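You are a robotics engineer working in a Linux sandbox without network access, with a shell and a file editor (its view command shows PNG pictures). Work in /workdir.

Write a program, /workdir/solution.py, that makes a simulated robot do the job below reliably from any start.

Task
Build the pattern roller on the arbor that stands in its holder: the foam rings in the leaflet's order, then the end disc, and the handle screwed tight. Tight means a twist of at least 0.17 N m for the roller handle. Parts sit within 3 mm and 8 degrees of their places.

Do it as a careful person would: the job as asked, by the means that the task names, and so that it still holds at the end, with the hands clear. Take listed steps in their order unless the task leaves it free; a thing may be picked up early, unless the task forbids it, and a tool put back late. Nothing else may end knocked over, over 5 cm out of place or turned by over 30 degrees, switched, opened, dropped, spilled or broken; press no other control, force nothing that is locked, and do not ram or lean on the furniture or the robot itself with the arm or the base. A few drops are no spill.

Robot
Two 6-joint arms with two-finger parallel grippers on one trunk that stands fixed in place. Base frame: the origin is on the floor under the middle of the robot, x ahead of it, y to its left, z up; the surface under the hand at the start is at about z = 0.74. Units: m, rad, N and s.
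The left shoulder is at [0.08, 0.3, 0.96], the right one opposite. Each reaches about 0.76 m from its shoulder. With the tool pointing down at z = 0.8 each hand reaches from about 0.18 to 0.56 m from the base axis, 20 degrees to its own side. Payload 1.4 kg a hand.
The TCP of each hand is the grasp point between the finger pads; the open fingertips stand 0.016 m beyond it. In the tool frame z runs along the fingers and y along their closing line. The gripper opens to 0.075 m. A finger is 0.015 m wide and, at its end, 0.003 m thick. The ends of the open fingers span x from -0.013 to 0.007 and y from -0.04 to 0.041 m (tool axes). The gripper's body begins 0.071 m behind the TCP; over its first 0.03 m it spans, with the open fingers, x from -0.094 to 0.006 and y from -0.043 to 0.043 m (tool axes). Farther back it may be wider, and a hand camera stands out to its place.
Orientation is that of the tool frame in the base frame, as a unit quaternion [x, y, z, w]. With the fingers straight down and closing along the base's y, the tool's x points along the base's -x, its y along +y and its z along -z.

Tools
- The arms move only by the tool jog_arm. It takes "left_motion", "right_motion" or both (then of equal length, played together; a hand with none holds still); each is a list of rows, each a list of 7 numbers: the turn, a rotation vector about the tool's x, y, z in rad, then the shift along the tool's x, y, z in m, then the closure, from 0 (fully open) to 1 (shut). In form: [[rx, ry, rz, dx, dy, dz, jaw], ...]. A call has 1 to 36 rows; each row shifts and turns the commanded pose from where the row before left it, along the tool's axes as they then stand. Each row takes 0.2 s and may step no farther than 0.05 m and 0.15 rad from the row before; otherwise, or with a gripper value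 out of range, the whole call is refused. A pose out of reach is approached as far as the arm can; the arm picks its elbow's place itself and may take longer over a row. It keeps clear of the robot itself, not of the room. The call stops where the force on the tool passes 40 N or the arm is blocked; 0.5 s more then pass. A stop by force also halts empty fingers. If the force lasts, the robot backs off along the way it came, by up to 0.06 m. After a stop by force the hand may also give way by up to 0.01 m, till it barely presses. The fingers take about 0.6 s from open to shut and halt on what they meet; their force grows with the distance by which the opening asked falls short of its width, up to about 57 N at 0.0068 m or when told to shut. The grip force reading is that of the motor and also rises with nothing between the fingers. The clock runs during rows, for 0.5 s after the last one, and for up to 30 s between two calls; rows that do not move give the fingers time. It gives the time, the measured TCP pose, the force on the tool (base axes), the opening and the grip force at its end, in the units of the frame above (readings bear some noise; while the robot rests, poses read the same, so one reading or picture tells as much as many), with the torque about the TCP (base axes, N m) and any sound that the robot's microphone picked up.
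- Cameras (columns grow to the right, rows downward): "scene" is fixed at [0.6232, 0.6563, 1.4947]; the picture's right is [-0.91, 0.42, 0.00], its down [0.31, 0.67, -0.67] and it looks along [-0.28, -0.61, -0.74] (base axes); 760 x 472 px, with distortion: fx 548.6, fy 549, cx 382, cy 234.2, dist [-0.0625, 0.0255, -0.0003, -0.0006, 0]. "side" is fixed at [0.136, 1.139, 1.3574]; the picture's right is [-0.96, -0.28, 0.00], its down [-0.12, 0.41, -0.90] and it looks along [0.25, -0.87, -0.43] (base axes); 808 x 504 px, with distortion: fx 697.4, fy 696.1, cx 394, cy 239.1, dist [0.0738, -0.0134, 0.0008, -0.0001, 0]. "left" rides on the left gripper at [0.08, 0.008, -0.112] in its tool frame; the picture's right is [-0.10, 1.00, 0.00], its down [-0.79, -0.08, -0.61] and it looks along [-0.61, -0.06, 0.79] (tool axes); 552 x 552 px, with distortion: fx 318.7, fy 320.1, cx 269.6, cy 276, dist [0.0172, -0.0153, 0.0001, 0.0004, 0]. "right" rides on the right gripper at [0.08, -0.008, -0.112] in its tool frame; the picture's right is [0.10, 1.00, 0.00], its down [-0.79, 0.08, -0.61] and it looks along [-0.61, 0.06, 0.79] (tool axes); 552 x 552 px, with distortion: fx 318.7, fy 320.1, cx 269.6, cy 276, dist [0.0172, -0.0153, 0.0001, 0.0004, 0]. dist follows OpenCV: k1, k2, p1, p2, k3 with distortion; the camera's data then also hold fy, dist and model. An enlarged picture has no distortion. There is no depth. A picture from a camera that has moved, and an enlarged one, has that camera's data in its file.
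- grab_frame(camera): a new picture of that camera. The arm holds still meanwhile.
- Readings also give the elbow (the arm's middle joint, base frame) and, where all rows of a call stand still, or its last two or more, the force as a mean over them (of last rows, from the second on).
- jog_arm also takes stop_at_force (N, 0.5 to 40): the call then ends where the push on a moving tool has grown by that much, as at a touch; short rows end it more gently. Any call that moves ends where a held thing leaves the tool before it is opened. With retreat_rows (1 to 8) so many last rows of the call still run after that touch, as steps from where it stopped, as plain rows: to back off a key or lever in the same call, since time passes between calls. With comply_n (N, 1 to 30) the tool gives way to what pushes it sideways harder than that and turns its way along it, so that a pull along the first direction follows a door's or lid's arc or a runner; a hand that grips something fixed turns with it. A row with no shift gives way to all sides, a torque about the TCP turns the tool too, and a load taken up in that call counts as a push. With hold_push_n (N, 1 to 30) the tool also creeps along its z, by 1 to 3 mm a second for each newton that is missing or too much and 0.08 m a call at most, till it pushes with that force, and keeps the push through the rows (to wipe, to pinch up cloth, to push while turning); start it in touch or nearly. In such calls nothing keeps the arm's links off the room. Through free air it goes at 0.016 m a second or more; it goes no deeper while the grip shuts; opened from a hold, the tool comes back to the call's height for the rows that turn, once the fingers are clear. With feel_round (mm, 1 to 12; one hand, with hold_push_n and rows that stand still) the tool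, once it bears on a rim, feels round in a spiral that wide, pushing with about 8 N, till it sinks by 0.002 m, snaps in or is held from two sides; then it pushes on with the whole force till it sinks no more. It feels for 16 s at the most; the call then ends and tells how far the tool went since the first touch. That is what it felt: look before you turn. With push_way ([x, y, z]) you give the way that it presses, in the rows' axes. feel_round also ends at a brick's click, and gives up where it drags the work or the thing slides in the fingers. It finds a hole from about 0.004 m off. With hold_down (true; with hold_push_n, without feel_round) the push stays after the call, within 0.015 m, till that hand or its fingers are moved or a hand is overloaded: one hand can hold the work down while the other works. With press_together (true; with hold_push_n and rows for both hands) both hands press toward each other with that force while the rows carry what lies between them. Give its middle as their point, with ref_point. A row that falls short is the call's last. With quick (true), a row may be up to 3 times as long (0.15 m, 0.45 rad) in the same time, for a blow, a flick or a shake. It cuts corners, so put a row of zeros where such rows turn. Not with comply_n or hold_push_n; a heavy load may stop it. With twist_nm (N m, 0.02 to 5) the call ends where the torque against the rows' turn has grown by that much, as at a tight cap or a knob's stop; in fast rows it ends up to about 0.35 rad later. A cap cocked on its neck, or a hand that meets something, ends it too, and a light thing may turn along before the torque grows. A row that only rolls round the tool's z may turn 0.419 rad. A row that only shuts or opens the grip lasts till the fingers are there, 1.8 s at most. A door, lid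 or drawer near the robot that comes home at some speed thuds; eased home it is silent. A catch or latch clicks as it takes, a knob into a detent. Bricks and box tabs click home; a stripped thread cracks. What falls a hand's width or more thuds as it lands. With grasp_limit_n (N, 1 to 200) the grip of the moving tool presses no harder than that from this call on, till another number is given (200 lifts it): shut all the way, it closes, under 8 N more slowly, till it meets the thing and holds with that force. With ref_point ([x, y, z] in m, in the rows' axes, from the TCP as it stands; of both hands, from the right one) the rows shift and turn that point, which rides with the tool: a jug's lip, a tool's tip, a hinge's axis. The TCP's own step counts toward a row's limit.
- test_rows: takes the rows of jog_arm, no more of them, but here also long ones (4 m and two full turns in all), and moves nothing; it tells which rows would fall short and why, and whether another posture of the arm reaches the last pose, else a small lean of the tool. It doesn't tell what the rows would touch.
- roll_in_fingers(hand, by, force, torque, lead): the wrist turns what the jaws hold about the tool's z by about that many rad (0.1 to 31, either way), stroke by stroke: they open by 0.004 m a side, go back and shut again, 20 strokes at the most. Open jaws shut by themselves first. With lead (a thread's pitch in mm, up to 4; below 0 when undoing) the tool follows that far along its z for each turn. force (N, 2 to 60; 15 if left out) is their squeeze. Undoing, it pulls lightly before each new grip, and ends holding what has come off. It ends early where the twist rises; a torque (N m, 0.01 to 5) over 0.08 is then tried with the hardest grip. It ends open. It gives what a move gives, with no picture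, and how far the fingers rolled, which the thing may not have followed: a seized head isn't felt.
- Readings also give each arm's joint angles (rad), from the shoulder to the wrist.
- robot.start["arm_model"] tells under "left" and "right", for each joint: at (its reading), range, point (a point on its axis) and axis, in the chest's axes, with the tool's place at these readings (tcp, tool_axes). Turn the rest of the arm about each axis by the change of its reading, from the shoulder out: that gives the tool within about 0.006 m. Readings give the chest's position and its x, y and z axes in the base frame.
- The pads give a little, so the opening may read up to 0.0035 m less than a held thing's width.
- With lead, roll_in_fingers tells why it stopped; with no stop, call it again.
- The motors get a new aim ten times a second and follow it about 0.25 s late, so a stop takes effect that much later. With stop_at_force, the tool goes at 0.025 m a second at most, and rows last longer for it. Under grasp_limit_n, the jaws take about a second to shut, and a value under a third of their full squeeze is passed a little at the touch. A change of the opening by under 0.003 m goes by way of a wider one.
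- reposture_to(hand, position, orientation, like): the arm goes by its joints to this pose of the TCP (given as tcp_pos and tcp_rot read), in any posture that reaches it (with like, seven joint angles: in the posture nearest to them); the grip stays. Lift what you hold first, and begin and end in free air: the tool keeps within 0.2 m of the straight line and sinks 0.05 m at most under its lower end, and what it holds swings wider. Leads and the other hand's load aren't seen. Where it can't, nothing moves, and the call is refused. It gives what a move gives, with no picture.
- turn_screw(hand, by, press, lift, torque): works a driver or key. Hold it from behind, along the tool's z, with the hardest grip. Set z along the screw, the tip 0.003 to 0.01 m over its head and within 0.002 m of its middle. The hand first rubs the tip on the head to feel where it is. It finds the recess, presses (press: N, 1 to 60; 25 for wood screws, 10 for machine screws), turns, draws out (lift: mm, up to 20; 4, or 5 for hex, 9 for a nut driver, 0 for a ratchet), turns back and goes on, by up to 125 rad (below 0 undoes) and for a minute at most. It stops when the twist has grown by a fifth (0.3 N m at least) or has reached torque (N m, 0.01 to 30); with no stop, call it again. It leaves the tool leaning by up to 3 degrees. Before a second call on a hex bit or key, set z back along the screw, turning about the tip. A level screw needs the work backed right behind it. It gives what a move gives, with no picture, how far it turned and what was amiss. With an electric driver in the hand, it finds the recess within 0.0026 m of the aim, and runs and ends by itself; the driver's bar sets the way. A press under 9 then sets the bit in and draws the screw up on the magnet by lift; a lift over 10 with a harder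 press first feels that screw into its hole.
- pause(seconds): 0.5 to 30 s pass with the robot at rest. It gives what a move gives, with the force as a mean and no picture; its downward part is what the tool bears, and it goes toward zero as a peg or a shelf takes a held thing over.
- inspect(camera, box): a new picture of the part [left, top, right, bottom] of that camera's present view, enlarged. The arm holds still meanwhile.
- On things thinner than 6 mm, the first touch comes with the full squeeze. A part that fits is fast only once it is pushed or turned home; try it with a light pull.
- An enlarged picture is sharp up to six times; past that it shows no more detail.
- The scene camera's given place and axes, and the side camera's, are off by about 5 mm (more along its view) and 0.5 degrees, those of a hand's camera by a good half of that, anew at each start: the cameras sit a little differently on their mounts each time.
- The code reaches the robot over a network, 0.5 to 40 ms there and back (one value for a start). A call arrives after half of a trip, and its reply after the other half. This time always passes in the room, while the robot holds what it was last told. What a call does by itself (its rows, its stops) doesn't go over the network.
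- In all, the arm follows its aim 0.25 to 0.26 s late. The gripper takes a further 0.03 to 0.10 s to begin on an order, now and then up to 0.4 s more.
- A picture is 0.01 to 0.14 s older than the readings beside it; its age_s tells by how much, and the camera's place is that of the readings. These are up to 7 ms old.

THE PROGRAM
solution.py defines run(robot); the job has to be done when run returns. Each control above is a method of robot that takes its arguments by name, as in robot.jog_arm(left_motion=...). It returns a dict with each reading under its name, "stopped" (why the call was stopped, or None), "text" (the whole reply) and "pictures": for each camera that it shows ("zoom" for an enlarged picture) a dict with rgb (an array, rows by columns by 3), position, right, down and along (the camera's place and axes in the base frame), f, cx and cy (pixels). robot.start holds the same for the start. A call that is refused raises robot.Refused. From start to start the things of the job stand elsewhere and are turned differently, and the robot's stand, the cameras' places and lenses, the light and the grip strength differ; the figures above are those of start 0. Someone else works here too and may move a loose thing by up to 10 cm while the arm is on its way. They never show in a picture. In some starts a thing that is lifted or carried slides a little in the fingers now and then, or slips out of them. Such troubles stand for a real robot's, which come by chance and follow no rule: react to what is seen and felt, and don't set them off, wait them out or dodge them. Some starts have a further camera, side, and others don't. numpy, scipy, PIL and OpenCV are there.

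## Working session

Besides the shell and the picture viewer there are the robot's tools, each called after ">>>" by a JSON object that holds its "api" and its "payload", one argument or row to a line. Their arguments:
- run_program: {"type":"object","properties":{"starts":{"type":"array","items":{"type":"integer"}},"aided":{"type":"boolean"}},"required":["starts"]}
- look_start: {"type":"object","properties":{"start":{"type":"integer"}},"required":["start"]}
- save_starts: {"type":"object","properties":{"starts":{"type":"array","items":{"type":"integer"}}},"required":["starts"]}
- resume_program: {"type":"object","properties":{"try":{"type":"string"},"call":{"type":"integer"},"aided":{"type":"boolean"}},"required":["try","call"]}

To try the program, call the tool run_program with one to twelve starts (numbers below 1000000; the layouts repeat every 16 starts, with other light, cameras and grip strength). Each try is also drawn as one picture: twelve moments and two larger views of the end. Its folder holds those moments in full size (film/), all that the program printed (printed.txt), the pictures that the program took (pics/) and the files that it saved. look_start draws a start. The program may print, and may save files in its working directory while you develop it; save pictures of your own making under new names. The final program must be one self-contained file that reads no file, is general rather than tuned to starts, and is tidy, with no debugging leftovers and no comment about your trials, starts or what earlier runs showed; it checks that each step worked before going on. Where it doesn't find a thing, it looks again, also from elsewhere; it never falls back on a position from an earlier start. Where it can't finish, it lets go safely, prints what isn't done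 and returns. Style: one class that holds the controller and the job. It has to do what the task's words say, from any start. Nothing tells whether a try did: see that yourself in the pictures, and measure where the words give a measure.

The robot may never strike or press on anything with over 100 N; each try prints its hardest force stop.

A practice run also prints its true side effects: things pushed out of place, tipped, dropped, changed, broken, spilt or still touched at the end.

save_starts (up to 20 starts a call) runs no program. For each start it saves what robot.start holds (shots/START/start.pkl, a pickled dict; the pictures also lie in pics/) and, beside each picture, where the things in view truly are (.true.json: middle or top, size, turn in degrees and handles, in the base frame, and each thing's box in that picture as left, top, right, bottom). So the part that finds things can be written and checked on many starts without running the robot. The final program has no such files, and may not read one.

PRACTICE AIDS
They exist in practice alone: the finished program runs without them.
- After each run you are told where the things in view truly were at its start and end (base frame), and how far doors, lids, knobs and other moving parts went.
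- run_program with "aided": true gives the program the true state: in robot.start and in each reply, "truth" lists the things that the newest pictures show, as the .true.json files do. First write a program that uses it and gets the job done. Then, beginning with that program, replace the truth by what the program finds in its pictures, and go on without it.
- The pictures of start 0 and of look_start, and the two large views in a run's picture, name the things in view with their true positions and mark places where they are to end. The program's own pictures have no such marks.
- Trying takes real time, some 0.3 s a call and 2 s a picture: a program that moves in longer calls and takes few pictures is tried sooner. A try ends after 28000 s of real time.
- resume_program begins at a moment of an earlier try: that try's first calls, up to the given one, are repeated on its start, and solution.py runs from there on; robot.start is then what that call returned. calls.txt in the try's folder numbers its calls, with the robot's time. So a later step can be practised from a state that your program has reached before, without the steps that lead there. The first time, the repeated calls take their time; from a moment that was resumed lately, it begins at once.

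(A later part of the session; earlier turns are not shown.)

>>> {"api": "run_program", "payload": {
  "starts": [108,109,110,111,112,113,114,115,116,117,118,119],
  "aided": false
}}

```text
start 108: the program ran to its end; ended at 867 s after 378 calls; force stops 0; side effects: none; picture: runs/029_start108/film.png
truly, at the start (base frame, m): dotted ring middle [0.489, 0.117, 0.748], turned 51.0 degrees; ribbed ring middle [0.367, -0.139, 0.748], turned 154.0 degrees; diamond pattern ring middle [0.391, 0.26, 0.748], turned 139.0 degrees; striped ring middle [0.548, -0.262, 0.748], turned 12.0 degrees; diamond pattern ring middle [0.577, -0.182, 0.748], turned -115.0 degrees; ribbed ring middle [0.613, 0.036, 0.748], turned 13.0 degrees; dotted ring middle [0.52, 0.205, 0.748], turned -12.0 degrees; end disc middle [0.435, 0.012, 0.745], turned -141.0 degrees; roller handle middle [0.324, 0.017, 0.77], turned -92.0 degrees; roller arbor middle [0.51, -0.05, 0.847], turned -90.0 degrees; bed rest middle [0.505, 0.29, 0.763], turned 0.0 degrees; red clamp block middle [0.505, 0.349, 0.751], turned -90.0 degrees; white spacer block middle [0.505, 0.407, 0.762], turned -90.0 degrees; hand wheel middle [0.603, 0.323, 0.774], turned -180.0 degrees
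truly, at the end (base frame, m): dotted ring middle [0.51, -0.049, 0.819], turned 0.0 degrees; ribbed ring middle [0.51, -0.05, 0.835], turned -180.0 degrees; diamond pattern ring middle [0.51, -0.05, 0.883], turned 88.0 degrees; striped ring middle [0.51, -0.05, 0.867], turned -1.0 degrees; diamond pattern ring middle [0.51, -0.049, 0.851], turned -90.0 degrees; ribbed ring middle [0.51, -0.05, 0.899], turned -3.0 degrees; dotted ring middle [0.51, -0.05, 0.915], turned -94.0 degrees; end disc middle [0.51, -0.05, 0.928], turned -90.0 degrees; roller handle middle [0.51, -0.05, 0.963], turned -119.0 degrees; ball castor middle [0.45, -0.46, 0.759], turned 90.0 degrees; ball castor middle [0.45, -0.516, 0.759], turned 90.0 degrees; ball castor middle [0.45, -0.404, 0.759], turned 90.0 degrees; ball castor middle [0.51, -0.488, 0.759], turned 90.0 degrees; ball castor middle [0.51, -0.432, 0.759], turned 90.0 degrees; baren sole middle [0.5, -0.65, 0.784], turned -90.0 degrees
The roller is built and its handle is tight.

start 109: the program ran to its end; ended at 1163 s after 501 calls; force stops 0; side effects: none; picture: runs/029_start109/film.png
truly, at the start (base frame, m): dotted ring middle [0.376, -0.05, 0.748], turned 67.0 degrees; ribbed ring middle [0.547, -0.147, 0.748], turned 12.0 degrees; diamond pattern ring middle [0.689, -0.072, 0.748], turned -32.0 degrees; striped ring middle [0.656, 0.035, 0.748], turned 142.0 degrees; diamond pattern ring middle [0.423, -0.277, 0.748], turned -116.0 degrees; ribbed ring middle [0.552, 0.242, 0.748], turned -23.0 degrees; dotted ring middle [0.384, 0.17, 0.748], turned 80.0 degrees; end disc middle [0.704, 0.143, 0.745], turned 145.0 degrees; roller handle middle [0.534, 0.138, 0.77], turned -113.0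 degrees; roller arbor middle [0.56, 0.0, 0.847], turned -90.0 degrees; white spacer block middle [0.555, 0.457, 0.762], turned -90.0 degrees; black saddle block middle [0.555, 0.515, 0.752], turned -90.0 degrees; red clamp block middle [0.555, 0.399, 0.751], turned -90.0 degrees; bed rest middle [0.555, 0.34, 0.763], turned 0.0 degrees; ball castor middle [0.5, -0.354, 0.759], turned 90.0 degrees
truly, at the end (base frame, m): dotted ring middle [0.56, 0.0, 0.915], turned -6.0 degrees; ribbed ring middle [0.56, 0.0, 0.835], turned 89.0 degrees; diamond pattern ring middle [0.56, 0.0, 0.883], turned -5.0 degrees; striped ring middle [0.56, 0.0, 0.867], turned 178.0 degrees; diamond pattern ring middle [0.56, 0.0, 0.851], turned -92.0 degrees; ribbed ring middle [0.56, 0.0, 0.899], turned -94.0 degrees; dotted ring middle [0.56, 0.001, 0.819], turned -1.0 degrees; end disc middle [0.56, 0.0, 0.928], turned 127.0 degrees; roller handle middle [0.56, 0.0, 0.963], turned -130.0 degrees; white spacer block middle [0.555, 0.457, 0.762], turned -90.0 degrees; black saddle block middle [0.555, 0.515, 0.752], turned -90.0 degrees; red clamp block middle [0.555, 0.399, 0.751], turned -90.0 degrees; bed rest middle [0.555, 0.34, 0.763], turned 0.0 degrees
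The roller is built and its handle is tight.

start 110: the program ran to its end; ended at 783 s after 334 calls; force stops 0; side effects: none; picture: runs/029_start110/film.png
truly, at the start (base frame, m): dotted ring middle [0.414, -0.512, 0.748], turned 110.0 degrees; ribbed ring middle [0.387, -0.597, 0.748], turned -59.0 degrees; diamond pattern ring middle [0.446, -0.084, 0.748], turned 48.0 degrees; striped ring middle [0.43, -0.233, 0.748], turned 94.0 degrees; diamond pattern ring middle [0.549, -0.484, 0.748], turned -10.0 degrees; ribbed ring middle [0.582, -0.053, 0.748], turned -46.0 degrees; dotted ring middle [0.67, -0.198, 0.748], turned -5.0 degrees; end disc middle [0.651, -0.353, 0.745], turned -87.0 degrees; roller handle middle [0.576, -0.293, 0.77], turned -176.0 degrees; ball castor middle [0.209, -0.569, 0.759], turned 45.0 degrees; ball castor middle [0.17, -0.608, 0.759], turned 45.0 degrees; ball castor middle [0.13, -0.648, 0.759], turned 45.0 degrees; ball castor middle [0.232, -0.631, 0.759], turned 45.0 degrees; ball castor middle [0.192, -0.67, 0.759], turned 45.0 degrees; baren sole middle [0.071, -0.778, 0.784], turned -135.0 degrees; roller arbor middle [0.502, -0.361, 0.847], turned -135.0 degrees
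truly, at the end (base frame, m): dotted ring middle [0.502, -0.36, 0.819], turned 135.0 degrees; ribbed ring middle [0.502, -0.361, 0.835], turned -44.0 degrees; diamond pattern ring middle [0.502, -0.36, 0.851], turned 45.0 degrees; striped ring middle [0.502, -0.36, 0.867], turned 45.0 degrees; diamond pattern ring middle [0.502, -0.36, 0.883], turned 45.0 degrees; ribbed ring middle [0.502, -0.36, 0.899], turned -47.0 degrees; dotted ring middle [0.503, -0.361, 0.915], turned -48.0 degrees; end disc middle [0.502, -0.36, 0.928], turned -66.0 degrees; roller handle middle [0.502, -0.361, 0.963], turned -87.0 degrees; ball castor middle [0.209, -0.569, 0.759], turned 45.0 degrees; ball castor middle [0.232, -0.631, 0.759], turned 45.0 degrees; ball castor middle [0.17, -0.608, 0.759], turned 45.0 degrees; roller arbor middle [0.502, -0.361, 0.847], turned -135.0 degrees; ball castor middle [0.192, -0.67, 0.759], turned 45.0 degrees; ball castor middle [0.13, -0.648, 0.759], turned 45.0 degrees; baren sole middle [0.071, -0.778, 0.784], turned -135.0 degrees
The roller is built and its handle is tight.

start 111: the program ran to its end; ended at 781 s after 336 calls; force stops 0; side effects: none; picture: runs/029_start111/film.png
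truly, at the start (base frame, m): dotted ring middle [0.451, 0.042, 0.748], turned -52.0 degrees; ribbed ring middle [0.325, 0.05, 0.748], turned -126.0 degrees; diamond pattern ring middle [0.461, 0.419, 0.748], turned -169.0 degrees; striped ring middle [0.468, 0.24, 0.748], turned -156.0 degrees; diamond pattern ring middle [0.543, 0.057, 0.748], turned 61.0 degrees; ribbed ring middle [0.265, 0.213, 0.748], turned 6.0 degrees; dotted ring middle [0.554, 0.243, 0.748], turned 53.0 degrees; end disc middle [0.54, -0.06, 0.745], turned 125.0 degrees; roller handle middle [0.469, -0.041, 0.77], turned 102.0 degrees; ball castor middle [0.4, -0.316, 0.759], turned 90.0 degrees; ball castor middle [0.4, -0.26, 0.759], turned 90.0 degrees; ball castor middle [0.46, -0.288, 0.759], turned 90.0 degrees; ball castor middle [0.46, -0.232, 0.759], turned 90.0 degrees; ball castor middle [0.4, -0.204, 0.759], turned 90.0 degrees; baren sole middle [0.45, -0.45, 0.784], turned -90.0 degrees; roller arbor middle [0.46, 0.15, 0.847], turned -90.0 degrees
truly, at the end (base frame, m): dotted ring middle [0.46, 0.15, 0.819], turned 0.0 degrees; ribbed ring middle [0.46, 0.15, 0.835], turned -90.0 degrees; diamond pattern ring middle [0.46, 0.151, 0.883], turned 88.0 degrees; striped ring middle [0.46, 0.15, 0.867], turned -91.0 degrees; diamond pattern ring middle [0.46, 0.15, 0.851], turned -1.0 degrees; ribbed ring middle [0.46, 0.15, 0.899], turned 86.0 degrees; dotted ring middle [0.46, 0.15, 0.915], turned 85.0 degrees; end disc middle [0.46, 0.15, 0.928], turned 119.0 degrees; roller handle middle [0.46, 0.15, 0.963], turned 135.0 degrees; baren sole middle [0.45, -0.45, 0.784], turned -90.0 degrees; bed rest middle [0.455, 0.49, 0.763], turned 0.0 degrees; ball castor middle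 [0.4, -0.316, 0.759], turned 90.0 degrees; red clamp block middle [0.455, 0.549, 0.751], turned -90.0 degrees; white spacer block middle [0.455, 0.607, 0.762], turned -90.0 degrees; ball castor middle [0.4, -0.26, 0.759], turned 90.0 degrees; ball castor middle [0.46, -0.288, 0.759], turned 90.0 degrees
The roller is built and its handle is tight.

start 112: the program ran to its end; ended at 863 s after 392 calls; force stops 0; side effects: none; picture: runs/029_start112/film.png
truly, at the start (base frame, m): dotted ring middle [0.431, 0.355, 0.748], turned 107.0 degrees; ribbed ring middle [0.311, -0.186, 0.748], turned -170.0 degrees; diamond pattern ring middle [0.407, 0.217, 0.748], turned -142.0 degrees; striped ring middle [0.604, -0.129, 0.748], turned 175.0 degrees; diamond pattern ring middle [0.356, 0.06, 0.748], turned -165.0 degrees; ribbed ring middle [0.332, 0.307, 0.748], turned 166.0 degrees; dotted ring middle [0.522, -0.01, 0.748], turned 173.0 degrees; end disc middle [0.371, -0.04, 0.745], turned -26.0 degrees; roller handle middle [0.484, 0.155, 0.77], turned 119.0 degrees; ball castor middle [0.4, -0.31, 0.759], turned 90.0 degrees; ball castor middle [0.4, -0.254, 0.759], turned 90.0 degrees; ball castor middle [0.46, -0.282, 0.759], turned 90.0 degrees; ball castor middle [0.4, -0.366, 0.759], turned 90.0 degrees; ball castor middle [0.46, -0.338, 0.759], turned 90.0 degrees; baren sole middle [0.45, -0.5, 0.784], turned -90.0 degrees; roller arbor middle [0.46, 0.1, 0.847], turned -90.0 degrees
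truly, at the end (base frame, m): dotted ring middle [0.46, 0.1, 0.819], turned 90.0 degrees; ribbed ring middle [0.46, 0.1, 0.899], turned -94.0 degrees; diamond pattern ring middle [0.46, 0.1, 0.851], turned 178.0 degrees; striped ring middle [0.459, 0.1, 0.867], turned -92.0 degrees; diamond pattern ring middle [0.46, 0.1, 0.883], turned 177.0 degrees; ribbed ring middle [0.459, 0.1, 0.835], turned -180.0 degrees; dotted ring middle [0.46, 0.1, 0.915], turned 174.0 degrees; end disc middle [0.46, 0.1, 0.928], turned -15.0 degrees; roller handle middle [0.46, 0.1, 0.963], turned 177.0 degrees; ball castor middle [0.4, -0.366, 0.759], turned 90.0 degrees; baren sole middle [0.45, -0.5, 0.784], turned -90.0 degrees; bed rest middle [0.455, 0.44, 0.763], turned 0.0 degrees; white spacer block middle [0.455, 0.557, 0.762], turned -90.0 degrees; red clamp block middle [0.455, 0.499, 0.751], turned -90.0 degrees; ball castor middle [0.4, -0.31, 0.759], turned 90.0 degrees; ball castor middle [0.46, -0.338, 0.759], turned 90.0 degrees
The roller is built and its handle is tight.

start 113: the program ran to its end; ended at 813 s after 339 calls; force stops 0; side effects: none; picture: runs/029_start113/film.png
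truly, at the start (base frame, m): dotted ring middle [0.374, 0.075, 0.748], turned 83.0 degrees; ribbed ring middle [0.393, -0.055, 0.748], turned -120.0 degrees; diamond pattern ring middle [0.564, 0.139, 0.748], turned -59.0 degrees; striped ring middle [0.29, 0.297, 0.748], turned -145.0 degrees; diamond pattern ring middle [0.379, 0.271, 0.748], turned -161.0 degrees; ribbed ring middle [0.482, 0.288, 0.748], turned -5.0 degrees; dotted ring middle [0.358, 0.184, 0.748], turned 13.0 degrees; end disc middle [0.479, 0.406, 0.745], turned -172.0 degrees; roller handle middle [0.532, 0.223, 0.77], turned -50.0 degrees; ball castor middle [0.4, -0.316, 0.759], turned 90.0 degrees; ball castor middle [0.4, -0.26, 0.759], turned 90.0 degrees; ball castor middle [0.46, -0.288, 0.759], turned 90.0 degrees; ball castor middle [0.46, -0.232, 0.759], turned 90.0 degrees; ball castor middle [0.4, -0.204, 0.759], turned 90.0 degrees; baren sole middle [0.45, -0.45, 0.784], turned -90.0 degrees; roller arbor middle [0.46, 0.15, 0.847], turned -90.0 degrees
truly, at the end (base frame, m): dotted ring middle [0.46, 0.151, 0.819], turned 90.0 degrees; ribbed ring middle [0.46, 0.151, 0.835], turned -90.0 degrees; diamond pattern ring middle [0.46, 0.15, 0.883], turned -2.0 degrees; striped ring middle [0.46, 0.15, 0.867], turned -91.0 degrees; diamond pattern ring middle [0.46, 0.15, 0.851], turned -180.0 degrees; ribbed ring middle [0.46, 0.15, 0.899], turned -4.0 degrees; dotted ring middle [0.46, 0.15, 0.915], turned -5.0 degrees; end disc middle [0.46, 0.151, 0.928], turned 145.0 degrees; roller handle middle [0.46, 0.15, 0.963], turned 16.0 degrees; bed rest middle [0.455, 0.49, 0.763], turned 0.0 degrees; ball castor middle [0.4, -0.316, 0.759], turned 90.0 degrees; baren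 sole middle [0.45, -0.45, 0.784], turned -90.0 degrees; red clamp block middle [0.455, 0.549, 0.751], turned -90.0 degrees; white spacer block middle [0.455, 0.607, 0.762], turned -90.0 degrees; ball castor middle [0.4, -0.26, 0.759], turned 90.0 degrees; ball castor middle [0.46, -0.288, 0.759], turned 90.0 degrees
The roller is built and its handle is tight.

start 114: the program ran to its end; ended at 1216 s after 476 calls; force stops 0; side effects: none; picture: runs/029_start114/film.png
truly, at the start (base frame, m): dotted ring middle [0.6, -0.126, 0.748], turned -56.0 degrees; ribbed ring middle [0.496, -0.26, 0.748], turned 24.0 degrees; diamond pattern ring middle [0.373, 0.114, 0.748], turned -179.0 degrees; striped ring middle [0.46, -0.095, 0.748], turned -25.0 degrees; diamond pattern ring middle [0.589, -0.039, 0.748], turned -144.0 degrees; ribbed ring middle [0.393, 0.012, 0.748], turned -173.0 degrees; dotted ring middle [0.266, -0.091, 0.748], turned -81.0 degrees; end disc middle [0.342, -0.08, 0.745], turned -16.0 degrees; roller handle middle [0.494, -0.189, 0.77], turned -33.0 degrees; roller arbor middle [0.46, 0.0, 0.847], turned -90.0 degrees; ball castor middle [0.4, -0.354, 0.759], turned 90.0 degrees; ball castor middle [0.4, -0.41, 0.759], turned 90.0 degrees; ball castor middle [0.46, -0.382, 0.759], turned 90.0 degrees; ball castor middle [0.4, -0.466, 0.759], turned 90.0 degrees; ball castor middle [0.46, -0.438, 0.759], turned 90.0 degrees; bed rest middle [0.455, 0.34, 0.763], turned 0.0 degrees
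truly, at the end (base frame, m): dotted ring middle [0.46, 0.0, 0.819], turned -89.0 degrees; ribbed ring middle [0.46, 0.0, 0.835], turned 0.0 degrees; diamond pattern ring middle [0.46, 0.0, 0.851], turned -180.0 degrees; striped ring middle [0.46, 0.0, 0.867], turned -90.0 degrees; diamond pattern ring middle [0.46, 0.001, 0.883], turned -91.0 degrees; ribbed ring middle [0.46, 0.0, 0.899], turned 177.0 degrees; dotted ring middle [0.46, 0.0, 0.915], turned -4.0 degrees; end disc middle [0.46, 0.0, 0.928], turned -26.0 degrees; roller handle middle [0.46, 0.0, 0.963], turned 13.0 degrees; white spacer block middle [0.455, 0.457, 0.762], turned -90.0 degrees; black saddle block middle [0.455, 0.515, 0.752], turned -90.0 degrees; red clamp block middle [0.455, 0.399, 0.751], turned -90.0 degrees; bed rest middle [0.455, 0.34, 0.763], turned 0.0 degrees; hand wheel middle [0.553, 0.373, 0.774], turned -180.0 degrees; thumb nut middle [0.55, 0.453, 0.747], turned 90.0 degrees; thumb nut middle [0.55, 0.515, 0.747], turned 90.0 degrees
The roller is built and its handle is tight.

start 115: the program ran to its end; ended at 799 s after 342 calls; force stops 0; side effects: none; picture: runs/029_start115/film.png
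truly, at the start (base frame, m): dotted ring middle [0.363, 0.109, 0.748], turned 106.0 degrees; ribbed ring middle [0.639, -0.015, 0.748], turned -41.0 degrees; diamond pattern ring middle [0.31, 0.396, 0.748], turned -7.0 degrees; striped ring middle [0.692, 0.084, 0.748], turned -58.0 degrees; diamond pattern ring middle [0.434, 0.08, 0.748], turned -6.0 degrees; ribbed ring middle [0.568, 0.223, 0.748], turned 162.0 degrees; dotted ring middle [0.485, 0.409, 0.748], turned 156.0 degrees; end disc middle [0.684, 0.268, 0.745], turned 103.0 degrees; roller handle middle [0.527, 0.016, 0.77], turned 137.0 degrees; ball castor middle [0.45, -0.316, 0.759], turned 90.0 degrees; ball castor middle [0.45, -0.26, 0.759], turned 90.0 degrees; ball castor middle [0.45, -0.204, 0.759], turned 90.0 degrees; ball castor middle [0.51, -0.288, 0.759], turned 90.0 degrees; ball castor middle [0.51, -0.232, 0.759], turned 90.0 degrees; baren sole middle [0.5, -0.45, 0.784], turned -90.0 degrees; roller arbor middle [0.51, 0.15, 0.847], turned -90.0 degrees
truly, at the end (base frame, m): dotted ring middle [0.509, 0.15, 0.819], turned 89.0 degrees; ribbed ring middle [0.51, 0.15, 0.899], turned -4.0 degrees; diamond pattern ring middle [0.509, 0.15, 0.851], turned -91.0 degrees; striped ring middle [0.509, 0.15, 0.867], turned -2.0 degrees; diamond pattern ring middle [0.509, 0.15, 0.883], turned -3.0 degrees; ribbed ring middle [0.509, 0.15, 0.835], turned 90.0 degrees; dotted ring middle [0.51, 0.15, 0.915], turned 85.0 degrees; end disc middle [0.51, 0.15, 0.928], turned 81.0 degrees; roller handle middle [0.51, 0.15, 0.963], turned 132.0 degrees; baren sole middle [0.5, -0.45, 0.784], turned -90.0 degrees; ball castor middle [0.45, -0.316, 0.759], turned 90.0 degrees; ball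 castor middle [0.45, -0.26, 0.759], turned 90.0 degrees; ball castor middle [0.51, -0.288, 0.759], turned 90.0 degrees; ball castor middle [0.45, -0.204, 0.759], turned 90.0 degrees; ball castor middle [0.51, -0.232, 0.759], turned 90.0 degrees
The roller is built and its handle is tight.

start 116: the program ran to its end; ended at 824 s after 349 calls; force stops 0; side effects: none; picture: runs/029_start116/film.png
truly, at the start (base frame, m): dotted ring middle [0.549, 0.361, 0.748], turned -112.0 degrees; ribbed ring middle [0.276, -0.171, 0.748], turned 163.0 degrees; diamond pattern ring middle [0.196, 0.212, 0.748], turned -44.0 degrees; striped ring middle [0.381, 0.048, 0.748], turned -137.0 degrees; diamond pattern ring middle [0.58, -0.177, 0.748], turned 94.0 degrees; ribbed ring middle [0.315, 0.324, 0.748], turned -39.0 degrees; dotted ring middle [0.292, 0.169, 0.748], turned -155.0 degrees; end disc middle [0.529, 0.236, 0.745], turned -48.0 degrees; roller handle middle [0.449, 0.045, 0.77], turned 20.0 degrees; ball castor middle [0.4, -0.31, 0.759], turned 90.0 degrees; ball castor middle [0.4, -0.254, 0.759], turned 90.0 degrees; ball castor middle [0.4, -0.366, 0.759], turned 90.0 degrees; ball castor middle [0.46, -0.282, 0.759], turned 90.0 degrees; ball castor middle [0.46, -0.338, 0.759], turned 90.0 degrees; baren sole middle [0.45, -0.5, 0.784], turned -90.0 degrees; roller arbor middle [0.46, 0.1, 0.847], turned -90.0 degrees
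truly, at the end (base frame, m): dotted ring middle [0.461, 0.1, 0.819], turned 179.0 degrees; ribbed ring middle [0.46, 0.1, 0.835], turned -179.0 degrees; diamond pattern ring middle [0.46, 0.1, 0.883], turned -93.0 degrees; striped ring middle [0.46, 0.1, 0.867], turned 179.0 degrees; diamond pattern ring middle [0.46, 0.1, 0.851], turned 180.0 degrees; ribbed ring middle [0.46, 0.1, 0.899], turned -4.0 degrees; dotted ring middle [0.46, 0.1, 0.915], turned -96.0 degrees; end disc middle [0.46, 0.1, 0.928], turned -66.0 degrees; roller handle middle [0.46, 0.1, 0.963], turned -45.0 degrees; ball castor middle [0.4, -0.366, 0.759], turned 90.0 degrees; baren sole middle [0.45, -0.5, 0.784], turned -90.0 degrees; bed rest middle [0.455, 0.44, 0.763], turned 0.0 degrees; red clamp block middle [0.455, 0.499, 0.751], turned -90.0 degrees; white spacer block middle [0.455, 0.557, 0.762], turned -90.0 degrees; ball castor middle [0.4, -0.31, 0.759], turned 90.0 degrees; black saddle block middle [0.455, 0.615, 0.752], turned -90.0 degrees
The roller is built and its handle is tight.

start 117: the program ran to its end; ended at 911 s after 385 calls; force stops 0; side effects: none; picture: runs/029_start117/film.png
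truly, at the start (base frame, m): dotted ring middle [0.369, -0.09, 0.748], turned 106.0 degrees; ribbed ring middle [0.533, 0.041, 0.748], turned -180.0 degrees; diamond pattern ring middle [0.471, 0.158, 0.748], turned -65.0 degrees; striped ring middle [0.574, -0.205, 0.748], turned 26.0 degrees; diamond pattern ring middle [0.241, -0.043, 0.748], turned -166.0 degrees; ribbed ring middle [0.392, 0.207, 0.748], turned 155.0 degrees; dotted ring middle [0.512, 0.268, 0.748], turned 152.0 degrees; end disc middle [0.485, -0.046, 0.745], turned 14.0 degrees; roller handle middle [0.552, -0.023, 0.77], turned -88.0 degrees; ball castor middle [0.4, -0.304, 0.759], turned 90.0 degrees; ball castor middle [0.4, -0.36, 0.759], turned 90.0 degrees; ball castor middle [0.46, -0.332, 0.759], turned 90.0 degrees; ball castor middle [0.46, -0.388, 0.759], turned 90.0 degrees; ball castor middle [0.4, -0.416, 0.759], turned 90.0 degrees; baren sole middle [0.45, -0.55, 0.784], turned -90.0 degrees; roller arbor middle [0.46, 0.05, 0.847], turned -90.0 degrees
truly, at the end (base frame, m): dotted ring middle [0.46, 0.05, 0.819], turned 90.0 degrees; ribbed ring middle [0.46, 0.05, 0.899], turned 176.0 degrees; diamond pattern ring middle [0.46, 0.05, 0.851], turned -1.0 degrees; striped ring middle [0.46, 0.05, 0.867], turned 88.0 degrees; diamond pattern ring middle [0.46, 0.05, 0.883], turned -92.0 degrees; ribbed ring middle [0.461, 0.05, 0.835], turned -179.0 degrees; dotted ring middle [0.46, 0.05, 0.915], turned 84.0 degrees; end disc middle [0.46, 0.05, 0.928], turned -13.0 degrees; roller handle middle [0.46, 0.05, 0.963], turned -59.0 degrees; ball castor middle [0.4, -0.416, 0.759], turned 90.0 degrees; ball castor middle [0.4, -0.36, 0.759], turned 90.0 degrees;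 white spacer block middle [0.455, 0.507, 0.762], turned -90.0 degrees; red clamp block middle [0.455, 0.449, 0.751], turned -90.0 degrees; bed rest middle [0.455, 0.39, 0.763], turned 0.0 degrees; baren sole middle [0.45, -0.55, 0.784], turned -90.0 degrees; ball castor middle [0.46, -0.388, 0.759], turned 90.0 degrees
The roller is built and its handle is tight.

start 118: the program ran to its end; ended at 838 s after 346 calls; force stops 0; side effects: none; picture: runs/029_start118/film.png
truly, at the start (base frame, m): dotted ring middle [0.257, -0.229, 0.748], turned -62.0 degrees; ribbed ring middle [0.584, -0.266, 0.748], turned 152.0 degrees; diamond pattern ring middle [0.564, 0.02, 0.748], turned 30.0 degrees; striped ring middle [0.602, -0.062, 0.748], turned -137.0 degrees; diamond pattern ring middle [0.263, -0.316, 0.748], turned 137.0 degrees; ribbed ring middle [0.245, 0.07, 0.748], turned 153.0 degrees; dotted ring middle [0.425, -0.175, 0.748], turned 150.0 degrees; end disc middle [0.363, -0.283, 0.745], turned 115.0 degrees; roller handle middle [0.355, -0.039, 0.77], turned -103.0 degrees; bed rest middle [0.455, 0.29, 0.763], turned 0.0 degrees; red clamp block middle [0.455, 0.349, 0.751], turned -90.0 degrees; ball castor middle [0.4, -0.404, 0.759], turned 90.0 degrees; white spacer block middle [0.455, 0.407, 0.762], turned -90.0 degrees; ball castor middle [0.4, -0.46, 0.759], turned 90.0 degrees; hand wheel middle [0.553, 0.323, 0.774], turned -180.0 degrees; black saddle block middle [0.455, 0.465, 0.752], turned -90.0 degrees
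truly, at the end (base frame, m): dotted ring middle [0.46, -0.05, 0.915], turned -5.0 degrees; ribbed ring middle [0.46, -0.05, 0.835], turned -180.0 degrees; diamond pattern ring middle [0.46, -0.049, 0.851], turned 0.0 degrees; striped ring middle [0.46, -0.05, 0.867], turned 179.0 degrees; diamond pattern ring middle [0.46, -0.05, 0.883], turned -93.0 degrees; ribbed ring middle [0.46, -0.05, 0.899], turned -4.0 degrees; dotted ring middle [0.46, -0.05, 0.819], turned -180.0 degrees; end disc middle [0.46, -0.05, 0.928], turned 137.0 degrees; roller handle middle [0.46, -0.05, 0.963], turned -50.0 degrees; ball castor middle [0.4, -0.46, 0.759], turned 90.0 degrees; ball castor middle [0.4, -0.516, 0.759], turned 90.0 degrees; ball castor middle [0.4, -0.404, 0.759], turned 90.0 degrees; ball castor middle [0.46, -0.488, 0.759], turned 90.0 degrees; ball castor middle [0.46, -0.432, 0.759], turned 90.0 degrees; white spacer block middle [0.455, 0.407, 0.762], turned -90.0 degrees; black saddle block middle [0.455, 0.465, 0.752], turned -90.0 degrees
The roller is built and its handle is tight.

start 119: the program ran to its end; ended at 876 s after 364 calls; force stops 0; side effects: none; picture: runs/029_start119/film.png
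truly, at the start (base frame, m): dotted ring middle [0.478, -0.126, 0.748], turned 144.0 degrees; ribbed ring middle [0.584, -0.181, 0.748], turned -24.0 degrees; diamond pattern ring middle [0.583, 0.114, 0.748], turned 171.0 degrees; striped ring middle [0.564, -0.042, 0.748], turned 157.0 degrees; diamond pattern ring middle [0.477, -0.281, 0.748], turned 18.0 degrees; ribbed ring middle [0.53, 0.217, 0.748], turned -84.0 degrees; dotted ring middle [0.371, 0.141, 0.748], turned -66.0 degrees; end disc middle [0.344, -0.054, 0.745], turned -82.0 degrees; roller handle middle [0.318, -0.113, 0.77], turned 171.0 degrees; roller arbor middle [0.46, -0.05, 0.847], turned -90.0 degrees; ball castor middle [0.4, -0.404, 0.759], turned 90.0 degrees; bed rest middle [0.455, 0.29, 0.763], turned 0.0 degrees; ball castor middle [0.46, -0.432, 0.759], turned 90.0 degrees; ball castor middle [0.4, -0.46, 0.759], turned 90.0 degrees; red clamp block middle [0.455, 0.349, 0.751], turned -90.0 degrees
truly, at the end (base frame, m): dotted ring middle [0.46, -0.05, 0.915], turned 85.0 degrees; ribbed ring middle [0.46, -0.05, 0.835], turned -1.0 degrees; diamond pattern ring middle [0.46, -0.05, 0.883], turned 177.0 degrees; striped ring middle [0.46, -0.05, 0.867], turned 177.0 degrees; diamond pattern ring middle [0.46, -0.05, 0.851], turned 88.0 degrees; ribbed ring middle [0.46, -0.05, 0.899], turned 176.0 degrees; dotted ring middle [0.46, -0.05, 0.819], turned -90.0 degrees; end disc middle [0.46, -0.049, 0.928], turned -48.0 degrees; roller handle middle [0.46, -0.05, 0.963], turned 111.0 degrees; ball castor middle [0.4, -0.46, 0.759], turned 90.0 degrees; ball castor middle [0.4, -0.516, 0.759], turned 90.0 degrees; ball castor middle [0.4, -0.404, 0.759], turned 90.0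 degrees; ball castor middle [0.46, -0.488, 0.759], turned 90.0 degrees; white spacer block middle [0.455, 0.407, 0.762], turned -90.0 degrees; black saddle block middle [0.455, 0.465, 0.752], turned -90.0 degrees; ball castor middle [0.46, -0.432, 0.759], turned 90.0 degrees
The roller is built and its handle is tight.
```

```bash
cd /workdir && ls runs/029_start109 && cat runs/029_start109/printed.txt | head -20 && head -30 runs/029_start109/calls.txt && tail -20 runs/029_start109/calls.txt; for s in $(seq 108 119); do echo $s $(wc -l < runs/029_start$s/calls.txt) $(grep -ci 'left the\|slip\|thud\|crack' runs/029_start$s/calls.txt); done
```

```text
calls.txt
film
film.png
pics
printed.txt
solution.py
The roller is built and its handle is tight.
1 23.8 s jog_arm
2 28.6 s jog_arm
3 28.6 s grab_frame
4 32.7 s jog_arm
5 32.7 s grab_frame
6 37.8 s jog_arm
7 37.8 s grab_frame
8 44.8 s jog_arm
9 51.4 s jog_arm
10 51.4 s grab_frame
11 55.4 s jog_arm
12 55.5 s grab_frame
13 60.6 s jog_arm
14 60.6 s grab_frame
15 68.5 s jog_arm
16 68.5 s grab_frame
17 81.0 s jog_arm
18 84.1 s jog_arm
19 84.1 s grab_frame
20 86.3 s jog_arm
21 86.3 s inspect
22 88.5 s jog_arm
23 91.1 s jog_arm
24 94.0 s jog_arm
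25 94.1 s inspect
26 99.6 s jog_arm
27 99.6 s inspect
28 103.5 s inspect
29 103.7 s inspect
30 106.2 s jog_arm
482 1121.4 s jog_arm
483 1125.7 s jog_arm
484 1125.7 s inspect
485 1127.8 s jog_arm
486 1130.3 s jog_arm
487 1132.7 s jog_arm
488 1135.0 s jog_arm
489 1137.1 s jog_arm
490 1139.3 s jog_arm
491 1141.4 s jog_arm
492 1143.6 s jog_arm
493 1145.7 s jog_arm
494 1147.0 s jog_arm
495 1147.1 s inspect
496 1148.7 s jog_arm
497 1151.5 s jog_arm
498 1154.5 s jog_arm
499 1156.3 s jog_arm
500 1162.5 s jog_arm
501 1163.2 s reposture_to
108 378 0
109 501 0
110 334 0
111 336 0
112 392 0
113 339 0
114 476 0
115 342 0
116 349 0
117 385 0
118 346 0
119 364 0
```

View /workdir/runs/029_start109/film.png

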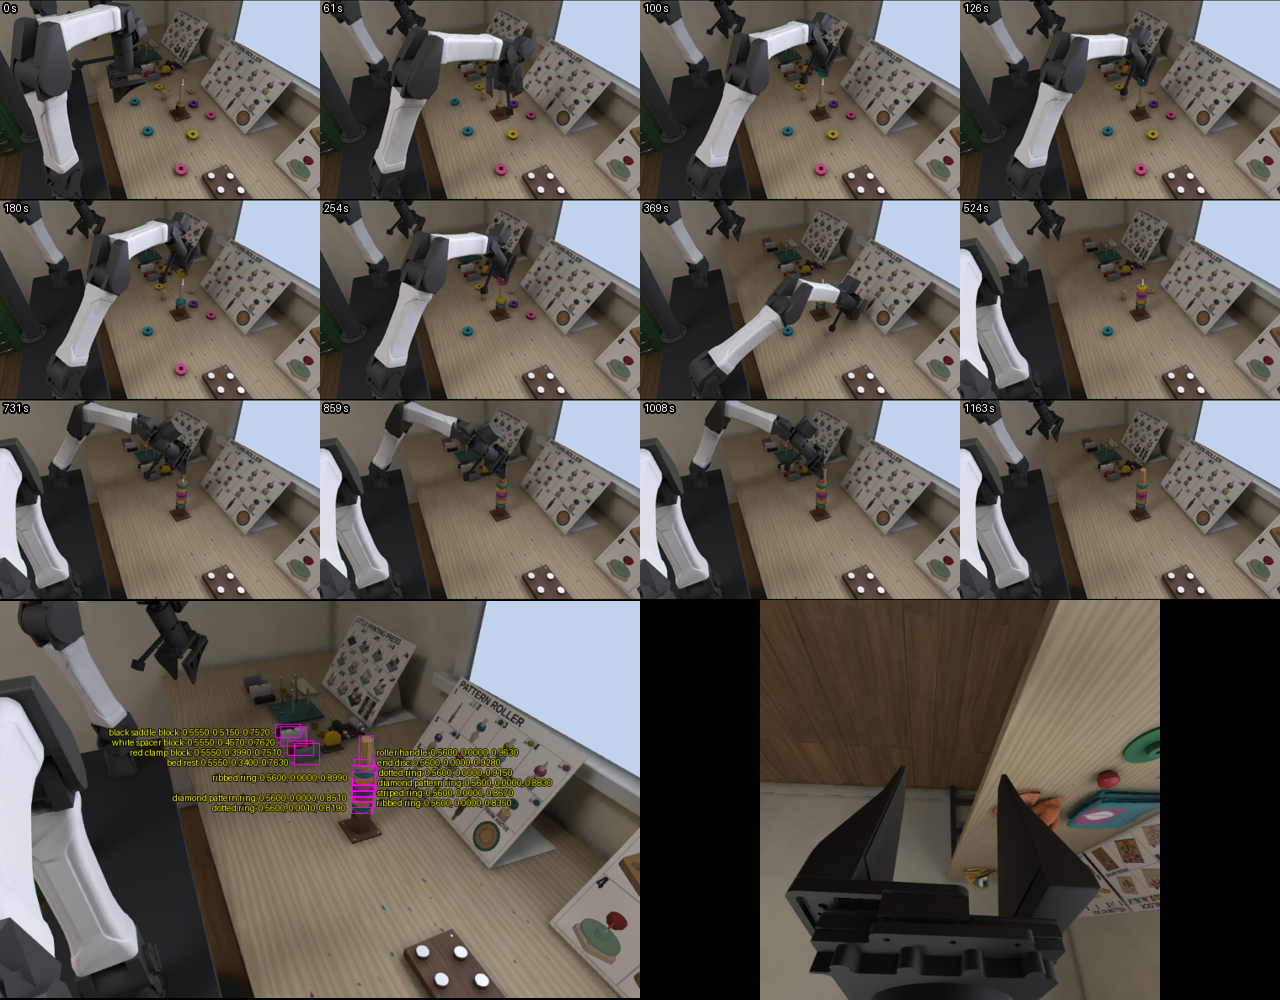

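View /workdir/runs/029_start114/film.png

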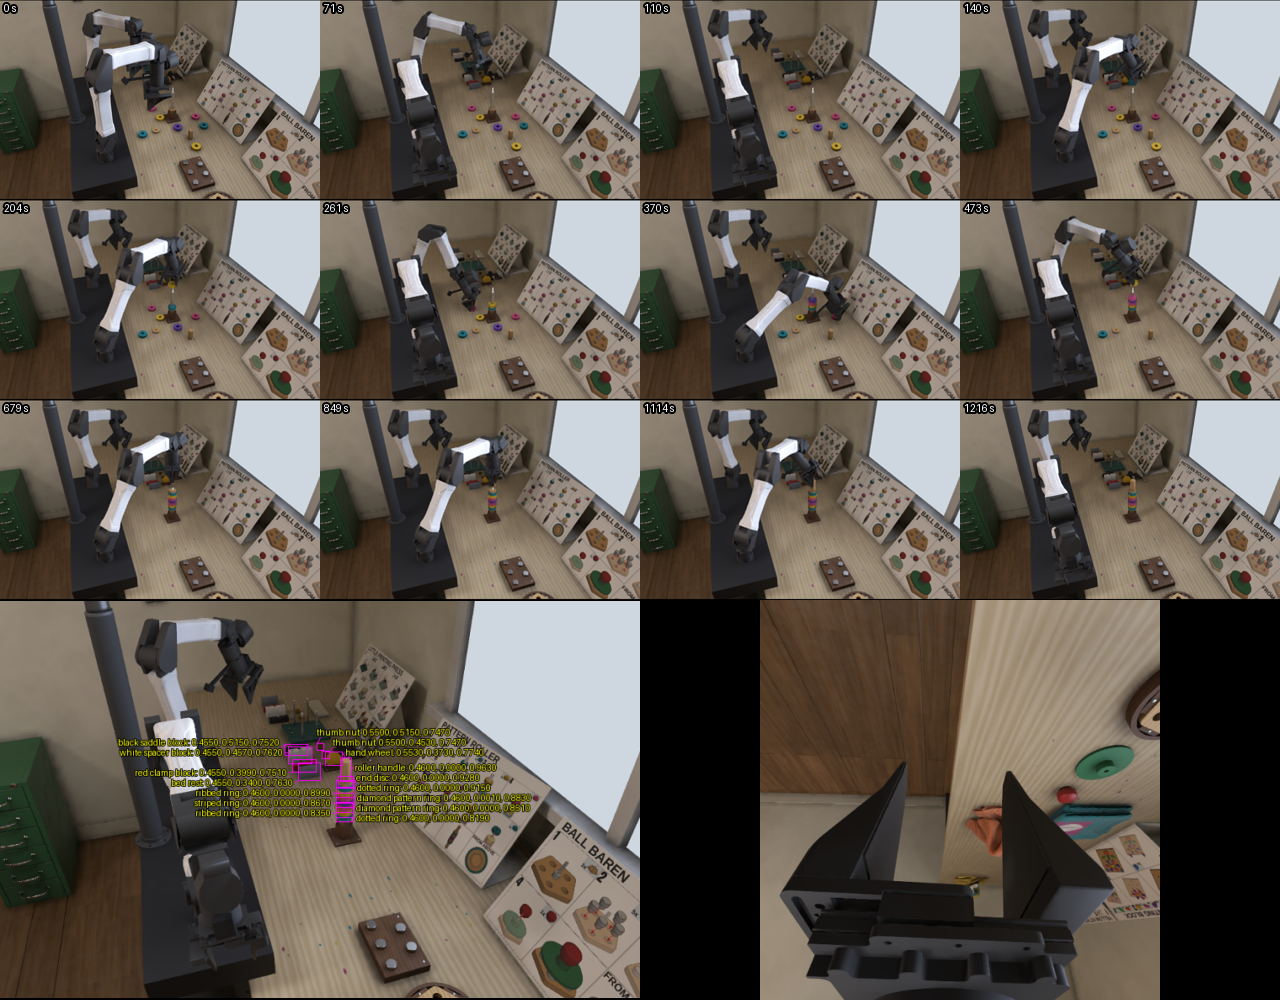

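```bash
cd /workdir && ls src && grep -n "def " src/g*.py src/h*.py && cat src/g*.py
```

```text
a_head.py
b_est.py
c_see.py
d_move.py
e_survey.py
f_job.py
g_mount.py
h_run.py
src/g_mount.py:3:    def over_arbor(self, hand, height, yaw):
src/g_mount.py:8:    def height(self, name):
src/g_mount.py:11:    def seat(self):
src/g_mount.py:15:    def threaded(self, name):
src/g_mount.py:20:    def jostled(self, doubt=1):
src/g_mount.py:24:    def add_to_stack(self, name, height):
src/g_mount.py:30:    def bring(self, hand):
src/g_mount.py:43:    def sight(self, hand, lowest=SHAFT_TOP - 0.025):
src/g_mount.py:57:    def line_up(self, hand, mouth, yaw, play, aside):
src/g_mount.py:59:        def hover():
src/g_mount.py:69:    def enter(self, hand, mouth, yaw, play, depth):
src/g_mount.py:83:    def thread(self, hand):
src/g_mount.py:101:    def mount(self, hand):
src/g_mount.py:116:    def start_thread(self, hand):
src/g_mount.py:124:    def plan_strokes(self, hand):
src/g_mount.py:137:    def heading(self, hand):
src/g_mount.py:140:    def swing(self, hand, heading, tilt, push=0.0):
src/g_mount.py:148:    def gauge(self, hand):
src/g_mount.py:160:    def take_handle(self, hand, heading, tilt, force):
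src/g_mount.py:171:    def twist(self, hand, heading, tilt, push=0.0015):
src/g_mount.py:179:    def screw(self):
src/g_mount.py:210:    def unscrew(self, hand, tilt, first, last):
src/h_run.py:3:    def at_arbor(self, hand):
src/h_run.py:6:    def withdraw(self, hand):
src/h_run.py:19:    def free_hands(self):
src/h_run.py:36:    def check_arbor(self):
src/h_run.py:55:    def build(self):
src/h_run.py:64:    def attempt(self, *steps):
src/h_run.py:74:    def run(self):
src/h_run.py:90:def run(robot):
    # ----- putting on -----

    def over_arbor(self, hand, height, yaw):
        """The tool's pose that holds the part on the arbor's axis."""
        return (self.pose("arbor") @ upright(np.multiply.outer(height, UP), yaw)
                @ self.relative(hand, self.arms[hand].held))

    def height(self, name):
        return self.relative(name, "arbor")[2, 3]

    def seat(self):
        """The height on the arbor at which the next ring or the disc comes to rest."""
        return FLANGE + RING_HEIGHT * len(self.stack)

    def threaded(self, name):
        """Whether a part has sunk so far onto the arbor that the arbor might come up with it."""
        mouth = SHAFT_TOP if name in self.rings else STUD_TOP
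        return norm(self.relative(name, "arbor")[:2, 3]) < 0.008 and self.height(name) < mouth - 0.005

    def jostled(self, doubt=1):
        """The arbor has play in its holder; after a touch it may stand a little differently."""
        self.assume("arbor", "holder", np.eye(4), doubt * ARBOR_PLAY)

    def add_to_stack(self, name, height):
        self.assume(name, "arbor", upright(height * UP, yaw_of(self.relative(name, "arbor"))),
                    [0.004, 0.004, 0.03, 0.0003, 0.0003, 0.001 if name == "handle" else 0.0003])
        self.stack.append(name)
        self.jostled()

    def bring(self, hand):
        """Carries the held part over the arbor and tells the yaw at which it will go on."""
        name = self.arms[hand].held
        yaws = np.arange(0, 2 * np.pi, np.pi / 2 if name in self.rings else np.pi / 36)
        (q, above), (_, below) = (self.costs(hand, self.over_arbor(hand, STUD_TOP + lift, yaws), None,
                                             self.stack + ["arbor"]) for lift in (0.022, -0.013))
        cost = worst(np.maximum(above, below) + 0.3 * q[:, 5] ** 2, 12 if name == "handle" else 0, 0)
        if np.isinf(cost.min()):
            raise RuntimeError(f"the {name} can't reach the arbor as it is held")
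        self.go(hand, q[cost.argmin()])
        self.sight(hand, 0.06)
        return yaws[cost.argmin()]

    def sight(self, hand, lowest=SHAFT_TOP - 0.025):
        """Sees the held part together with the arbor down to this height, from all sides."""
        name = self.arms[hand].held
        points = np.r_[carry(self.pose(name), self.things[name].shape.core),
                       carry(self.pose("arbor"), np.outer([lowest, STUD_TOP], UP))]
        view = self.look(hand, points, 0.012)
        self.check_hold(hand, view)
        seen = [self.observe(view, other) for other in self.stack[-2:] + ["arbor"]]
        for camera in self.fixed_cameras:
            view = self.look(camera, points, 0.02)
            seen += [all([self.observe(view, other) for other in (*self.stack[-1:], name, "arbor")][-2:])]
        if not any(seen):
            raise RuntimeError("the arbor is not seen under the hand")

    def line_up(self, hand, mouth, yaw, play, aside):
        """Brings the held part just over a step of the arbor, till the pictures show it true within the play."""
        def hover():
            q = self.joints_for(hand, shifted(self.over_arbor(hand, mouth - 0.001, yaw), aside), self.arms[hand].q)[0]
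            return self.tool(hand, self.dipped(hand, q, -0.005))

        for _ in range(6):
            self.settle(hand, hover(), play)
            self.sight(hand)
            if norm(self.misfit(hand, hover(), play)[0]) < 1.2 or self.threaded(self.arms[hand].held):
                return

    def enter(self, hand, mouth, yaw, play, depth):
        """Sinks the held part over a step of the arbor. If it rests on the step, it is lifted and tried again."""
        arm = self.arms[hand]
        for attempt in range(10):
            self.line_up(hand, mouth, yaw, play, turn(2.4 * attempt * UP)[0] * play[1] * (attempt > 1))
            self.travel(hand, [self.dipped(hand, arm.q, self.height(arm.held) - mouth + depth)], step=0.004, free=False)
            self.check_hold(hand, self.close_up(hand, arm.held))
            if self.height(arm.held) < mouth - 0.6 * depth:
                return
            self.travel(hand, [self.dipped(hand, arm.q, self.height(arm.held) - mouth - 0.005)], free=False)
            self.jostled()
            self.sight(hand)
        raise RuntimeError(f"the {arm.held} does not go onto the arbor")

    def thread(self, hand):
        """Gets the held part onto the arbor, or rights one that hangs there already, and tells its yaw."""
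        name = self.arms[hand].held
        if self.threaded(name):
            yaw = yaw_of(self.relative(name, "arbor"))
            yaw -= wrap(yaw, np.pi / 2) * (name in self.rings)
            self.straight(hand, self.over_arbor(hand, self.height(name) - 0.002, yaw), 0.008, False)
            return yaw
        yaw = self.bring(hand)
        if name == "handle":
            self.enter(hand, STUD_TOP, yaw, (0.025, 0.0006, 0.0025), 0.011)
        elif name == "disc":
            self.enter(hand, STUD_TOP, yaw, (0.04, 0.0006, 0.0025), 0.008)
        else:
            self.settle(hand, self.over_arbor(hand, STUD_TOP + 0.008, yaw), (0.04, 0.002, 0.005))
            self.enter(hand, SHAFT_TOP, yaw, (0.025, 0.0011, 0.0025), 0.02)
        return yaw

    def mount(self, hand):
        """Threads the held ring or disc onto the arbor, guides it down as far as the palm allows and lets it go."""
        name, yaw = self.arms[hand].held, self.thread(hand)
        release = max(self.seat() + 0.002, STUD_TOP - PALM_DEPTH)
        if self.height(name) > release + 0.003:
            self.straight(hand, self.over_arbor(hand, release, yaw), 0.008, False)
        self.let_go(hand, "arbor")
        self.add_to_stack(name, self.seat())
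        self.rise(hand, STUD_TOP + 0.02 - release)
        if not any(self.watch(camera, name) for camera in [hand] + self.fixed_cameras):
            self.assume(self.stack.pop(), None, None)
            raise RuntimeError(f"the {name} is not seen on its seat")

    # ----- screwing -----

    def start_thread(self, hand):
        """Sets the held handle on the stud and gives it a first turn under a light push."""
        yaw = self.thread(hand)
        poses = self.over_arbor(hand, self.height("handle") - 0.003, yaw - np.linspace(0, np.pi / 3, 13)[1:])
        self.travel(hand, self.joints_for(hand, poses, self.arms[hand].q)[0], free=False)
        self.let_go(hand, "arbor")
        self.add_to_stack("handle", self.height("handle"))

    def plan_strokes(self, hand):
        """The tilt, and the first and last heading, of the widest strokes that are easy on the arm."""
        swings, tilts = sweep(range(-180, 180, 5))
        headings = self.bearing(hand, self.pose("handle")[:3, 3]) + swings
        cost = self.costs(hand, self.grasp_poses("handle", headings, tilts), OPENING["handle"],
                          self.stack + ["arbor"])[1]
        cost = (cost + 0.1 * swings ** 2 + 5 * (tilts - 0.6) ** 2).reshape(-1, len(TILTS))
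        wide, narrow = worst(cost, 26, 0), worst(cost, 14, 0)
        best, steps = (wide.argmin(), 26) if wide.min() < narrow.min() + 1.5 else (narrow.argmin(), 14)
        if np.isinf(narrow.min()):
            raise RuntimeError("the arm has no room to turn the handle")
        return tilts[best], headings[best], headings[best] - np.radians(5 * steps)

    def heading(self, hand):
        return yaw_of(self.tool(hand)[:, 1:]) - np.pi / 2

    def swing(self, hand, heading, tilt, push=0.0):
        """Takes the hand round the handle to a heading; while it turns the handle, it bears down a little."""
        start = np.array([self.heading(hand), np.arccos(-self.tool(hand)[2, 2])])
        change = wrap([heading, tilt] - start)
        steps = start + np.outer(np.linspace(0, 1, int(norm(change) / 0.1) + 2)[1:], change)
        poses = shifted(self.grasp_poses("handle", *steps.T), -push * UP)
        self.travel(hand, self.joints_for(hand, poses, self.arms[hand].q)[0], free=not push)

    def gauge(self, hand):
        """Sees how the handle stands, and tells the gap between it and the end disc."""
        view = self.look(hand, carry(self.pose("handle"), np.outer([-0.02, 0.05], UP)), 0.015)
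        for doubt in (1, 4):
            self.jostled(doubt)
            self.loosen("handle", doubt * np.array([0.005, 0.005, 0.06, 0.0001, 0.0001, 0.0003]))
            if self.observe(view, "disc"):
                self.observe(view, self.stack[-3])
            if self.observe(view, "handle"):
                return self.relative("handle", "disc")[2, 3] - DISC_HEIGHT
        raise RuntimeError("the handle is not seen on the stud")

    def take_handle(self, hand, heading, tilt, force):
        """Grips the handle across the flats nearest to this heading, and tells the gap under it."""
        heading -= self.off_flats(heading)
        self.swing(hand, heading, tilt)
        gap = self.gauge(hand)
        self.settle(hand, self.grasp_poses("handle", heading - self.off_flats(heading), tilt), (0.05, 0.002, 0.004))
        self.grip(hand, 0, 2, grasp_limit_n=force)
        if not 0.018 < self.arms[hand].width < 0.03:
            raise RuntimeError("the fingers did not close on the handle")
        return gap

    def twist(self, hand, heading, tilt, push=0.0015):
        """Turns the gripped handle to a heading and gives the torque that it takes."""
        start, handle = self.heading(hand), self.things["handle"]
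        self.swing(hand, heading, tilt, push)
        turned = wrap(self.heading(hand) - start)
        handle.pose = handle.pose @ upright(turned / (2 * np.pi) * PITCH * UP, turned)
        return self.reply[hand + "_ft_torque"][2]

    def screw(self):
        """Turns the handle down stroke by stroke, in short steps near the end, until it is tight on the end disc."""
        hand = self.main_hand()
        tilt, first, last = self.plan_strokes(hand)
        if not self.at_arbor(hand):
            grasp = self.grasp_poses("handle", (first + last) / 2, tilt)
            self.park(HANDS[hand == "left"])
            self.go(hand, self.joints_for(hand, grasp @ frame(-HOVER * UP))[0], OPENING["handle"])
            self.gauge(hand)
            self.straight(hand, self.grasp_poses("handle", (first + last) / 2, tilt))
        torques, gap = [0.03] * 3, np.inf
        for _ in range(70):
            goal = TIGHT + np.clip(np.median(torques), 0, 0.15)
            rising = torques[-1] > goal - 0.1
            gap = self.take_handle(hand, first - np.pi / 6, tilt, FIRM if rising or gap < 0.0015 else GENTLE)
            heading = last + wrap(self.heading(hand) - last)
            while heading > last + 0.03 and min(torques[-2:]) < goal:
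                step = np.clip(goal - max(torques[-3:]), 0.05, 0.25) if rising or gap < 0.0008 else np.pi
                heading = max(last, heading - step)
                torques.append(self.twist(hand, heading, tilt))
            if min(torques[-2:]) >= goal:
                break
            self.grip(hand, OPENING["handle"])
        else:
            raise RuntimeError("the handle does not get tight")
        self.twist(hand, self.heading(hand) + EASE, tilt)
        self.grip(hand, OPENING["handle"])
        if self.gauge(hand) > 0.0015:
            self.unscrew(hand, tilt, first, last)
            raise RuntimeError("the handle binds before it reaches the end disc")

    def unscrew(self, hand, tilt, first, last):
        """Turns the handle back by most of a turn, so that a crossed thread can take anew."""
        for _ in range(3):
            self.take_handle(hand, last + np.pi / 6, tilt, FIRM)
            self.twist(hand, first, tilt, 0.0003)
            self.grip(hand, OPENING["handle"])
```

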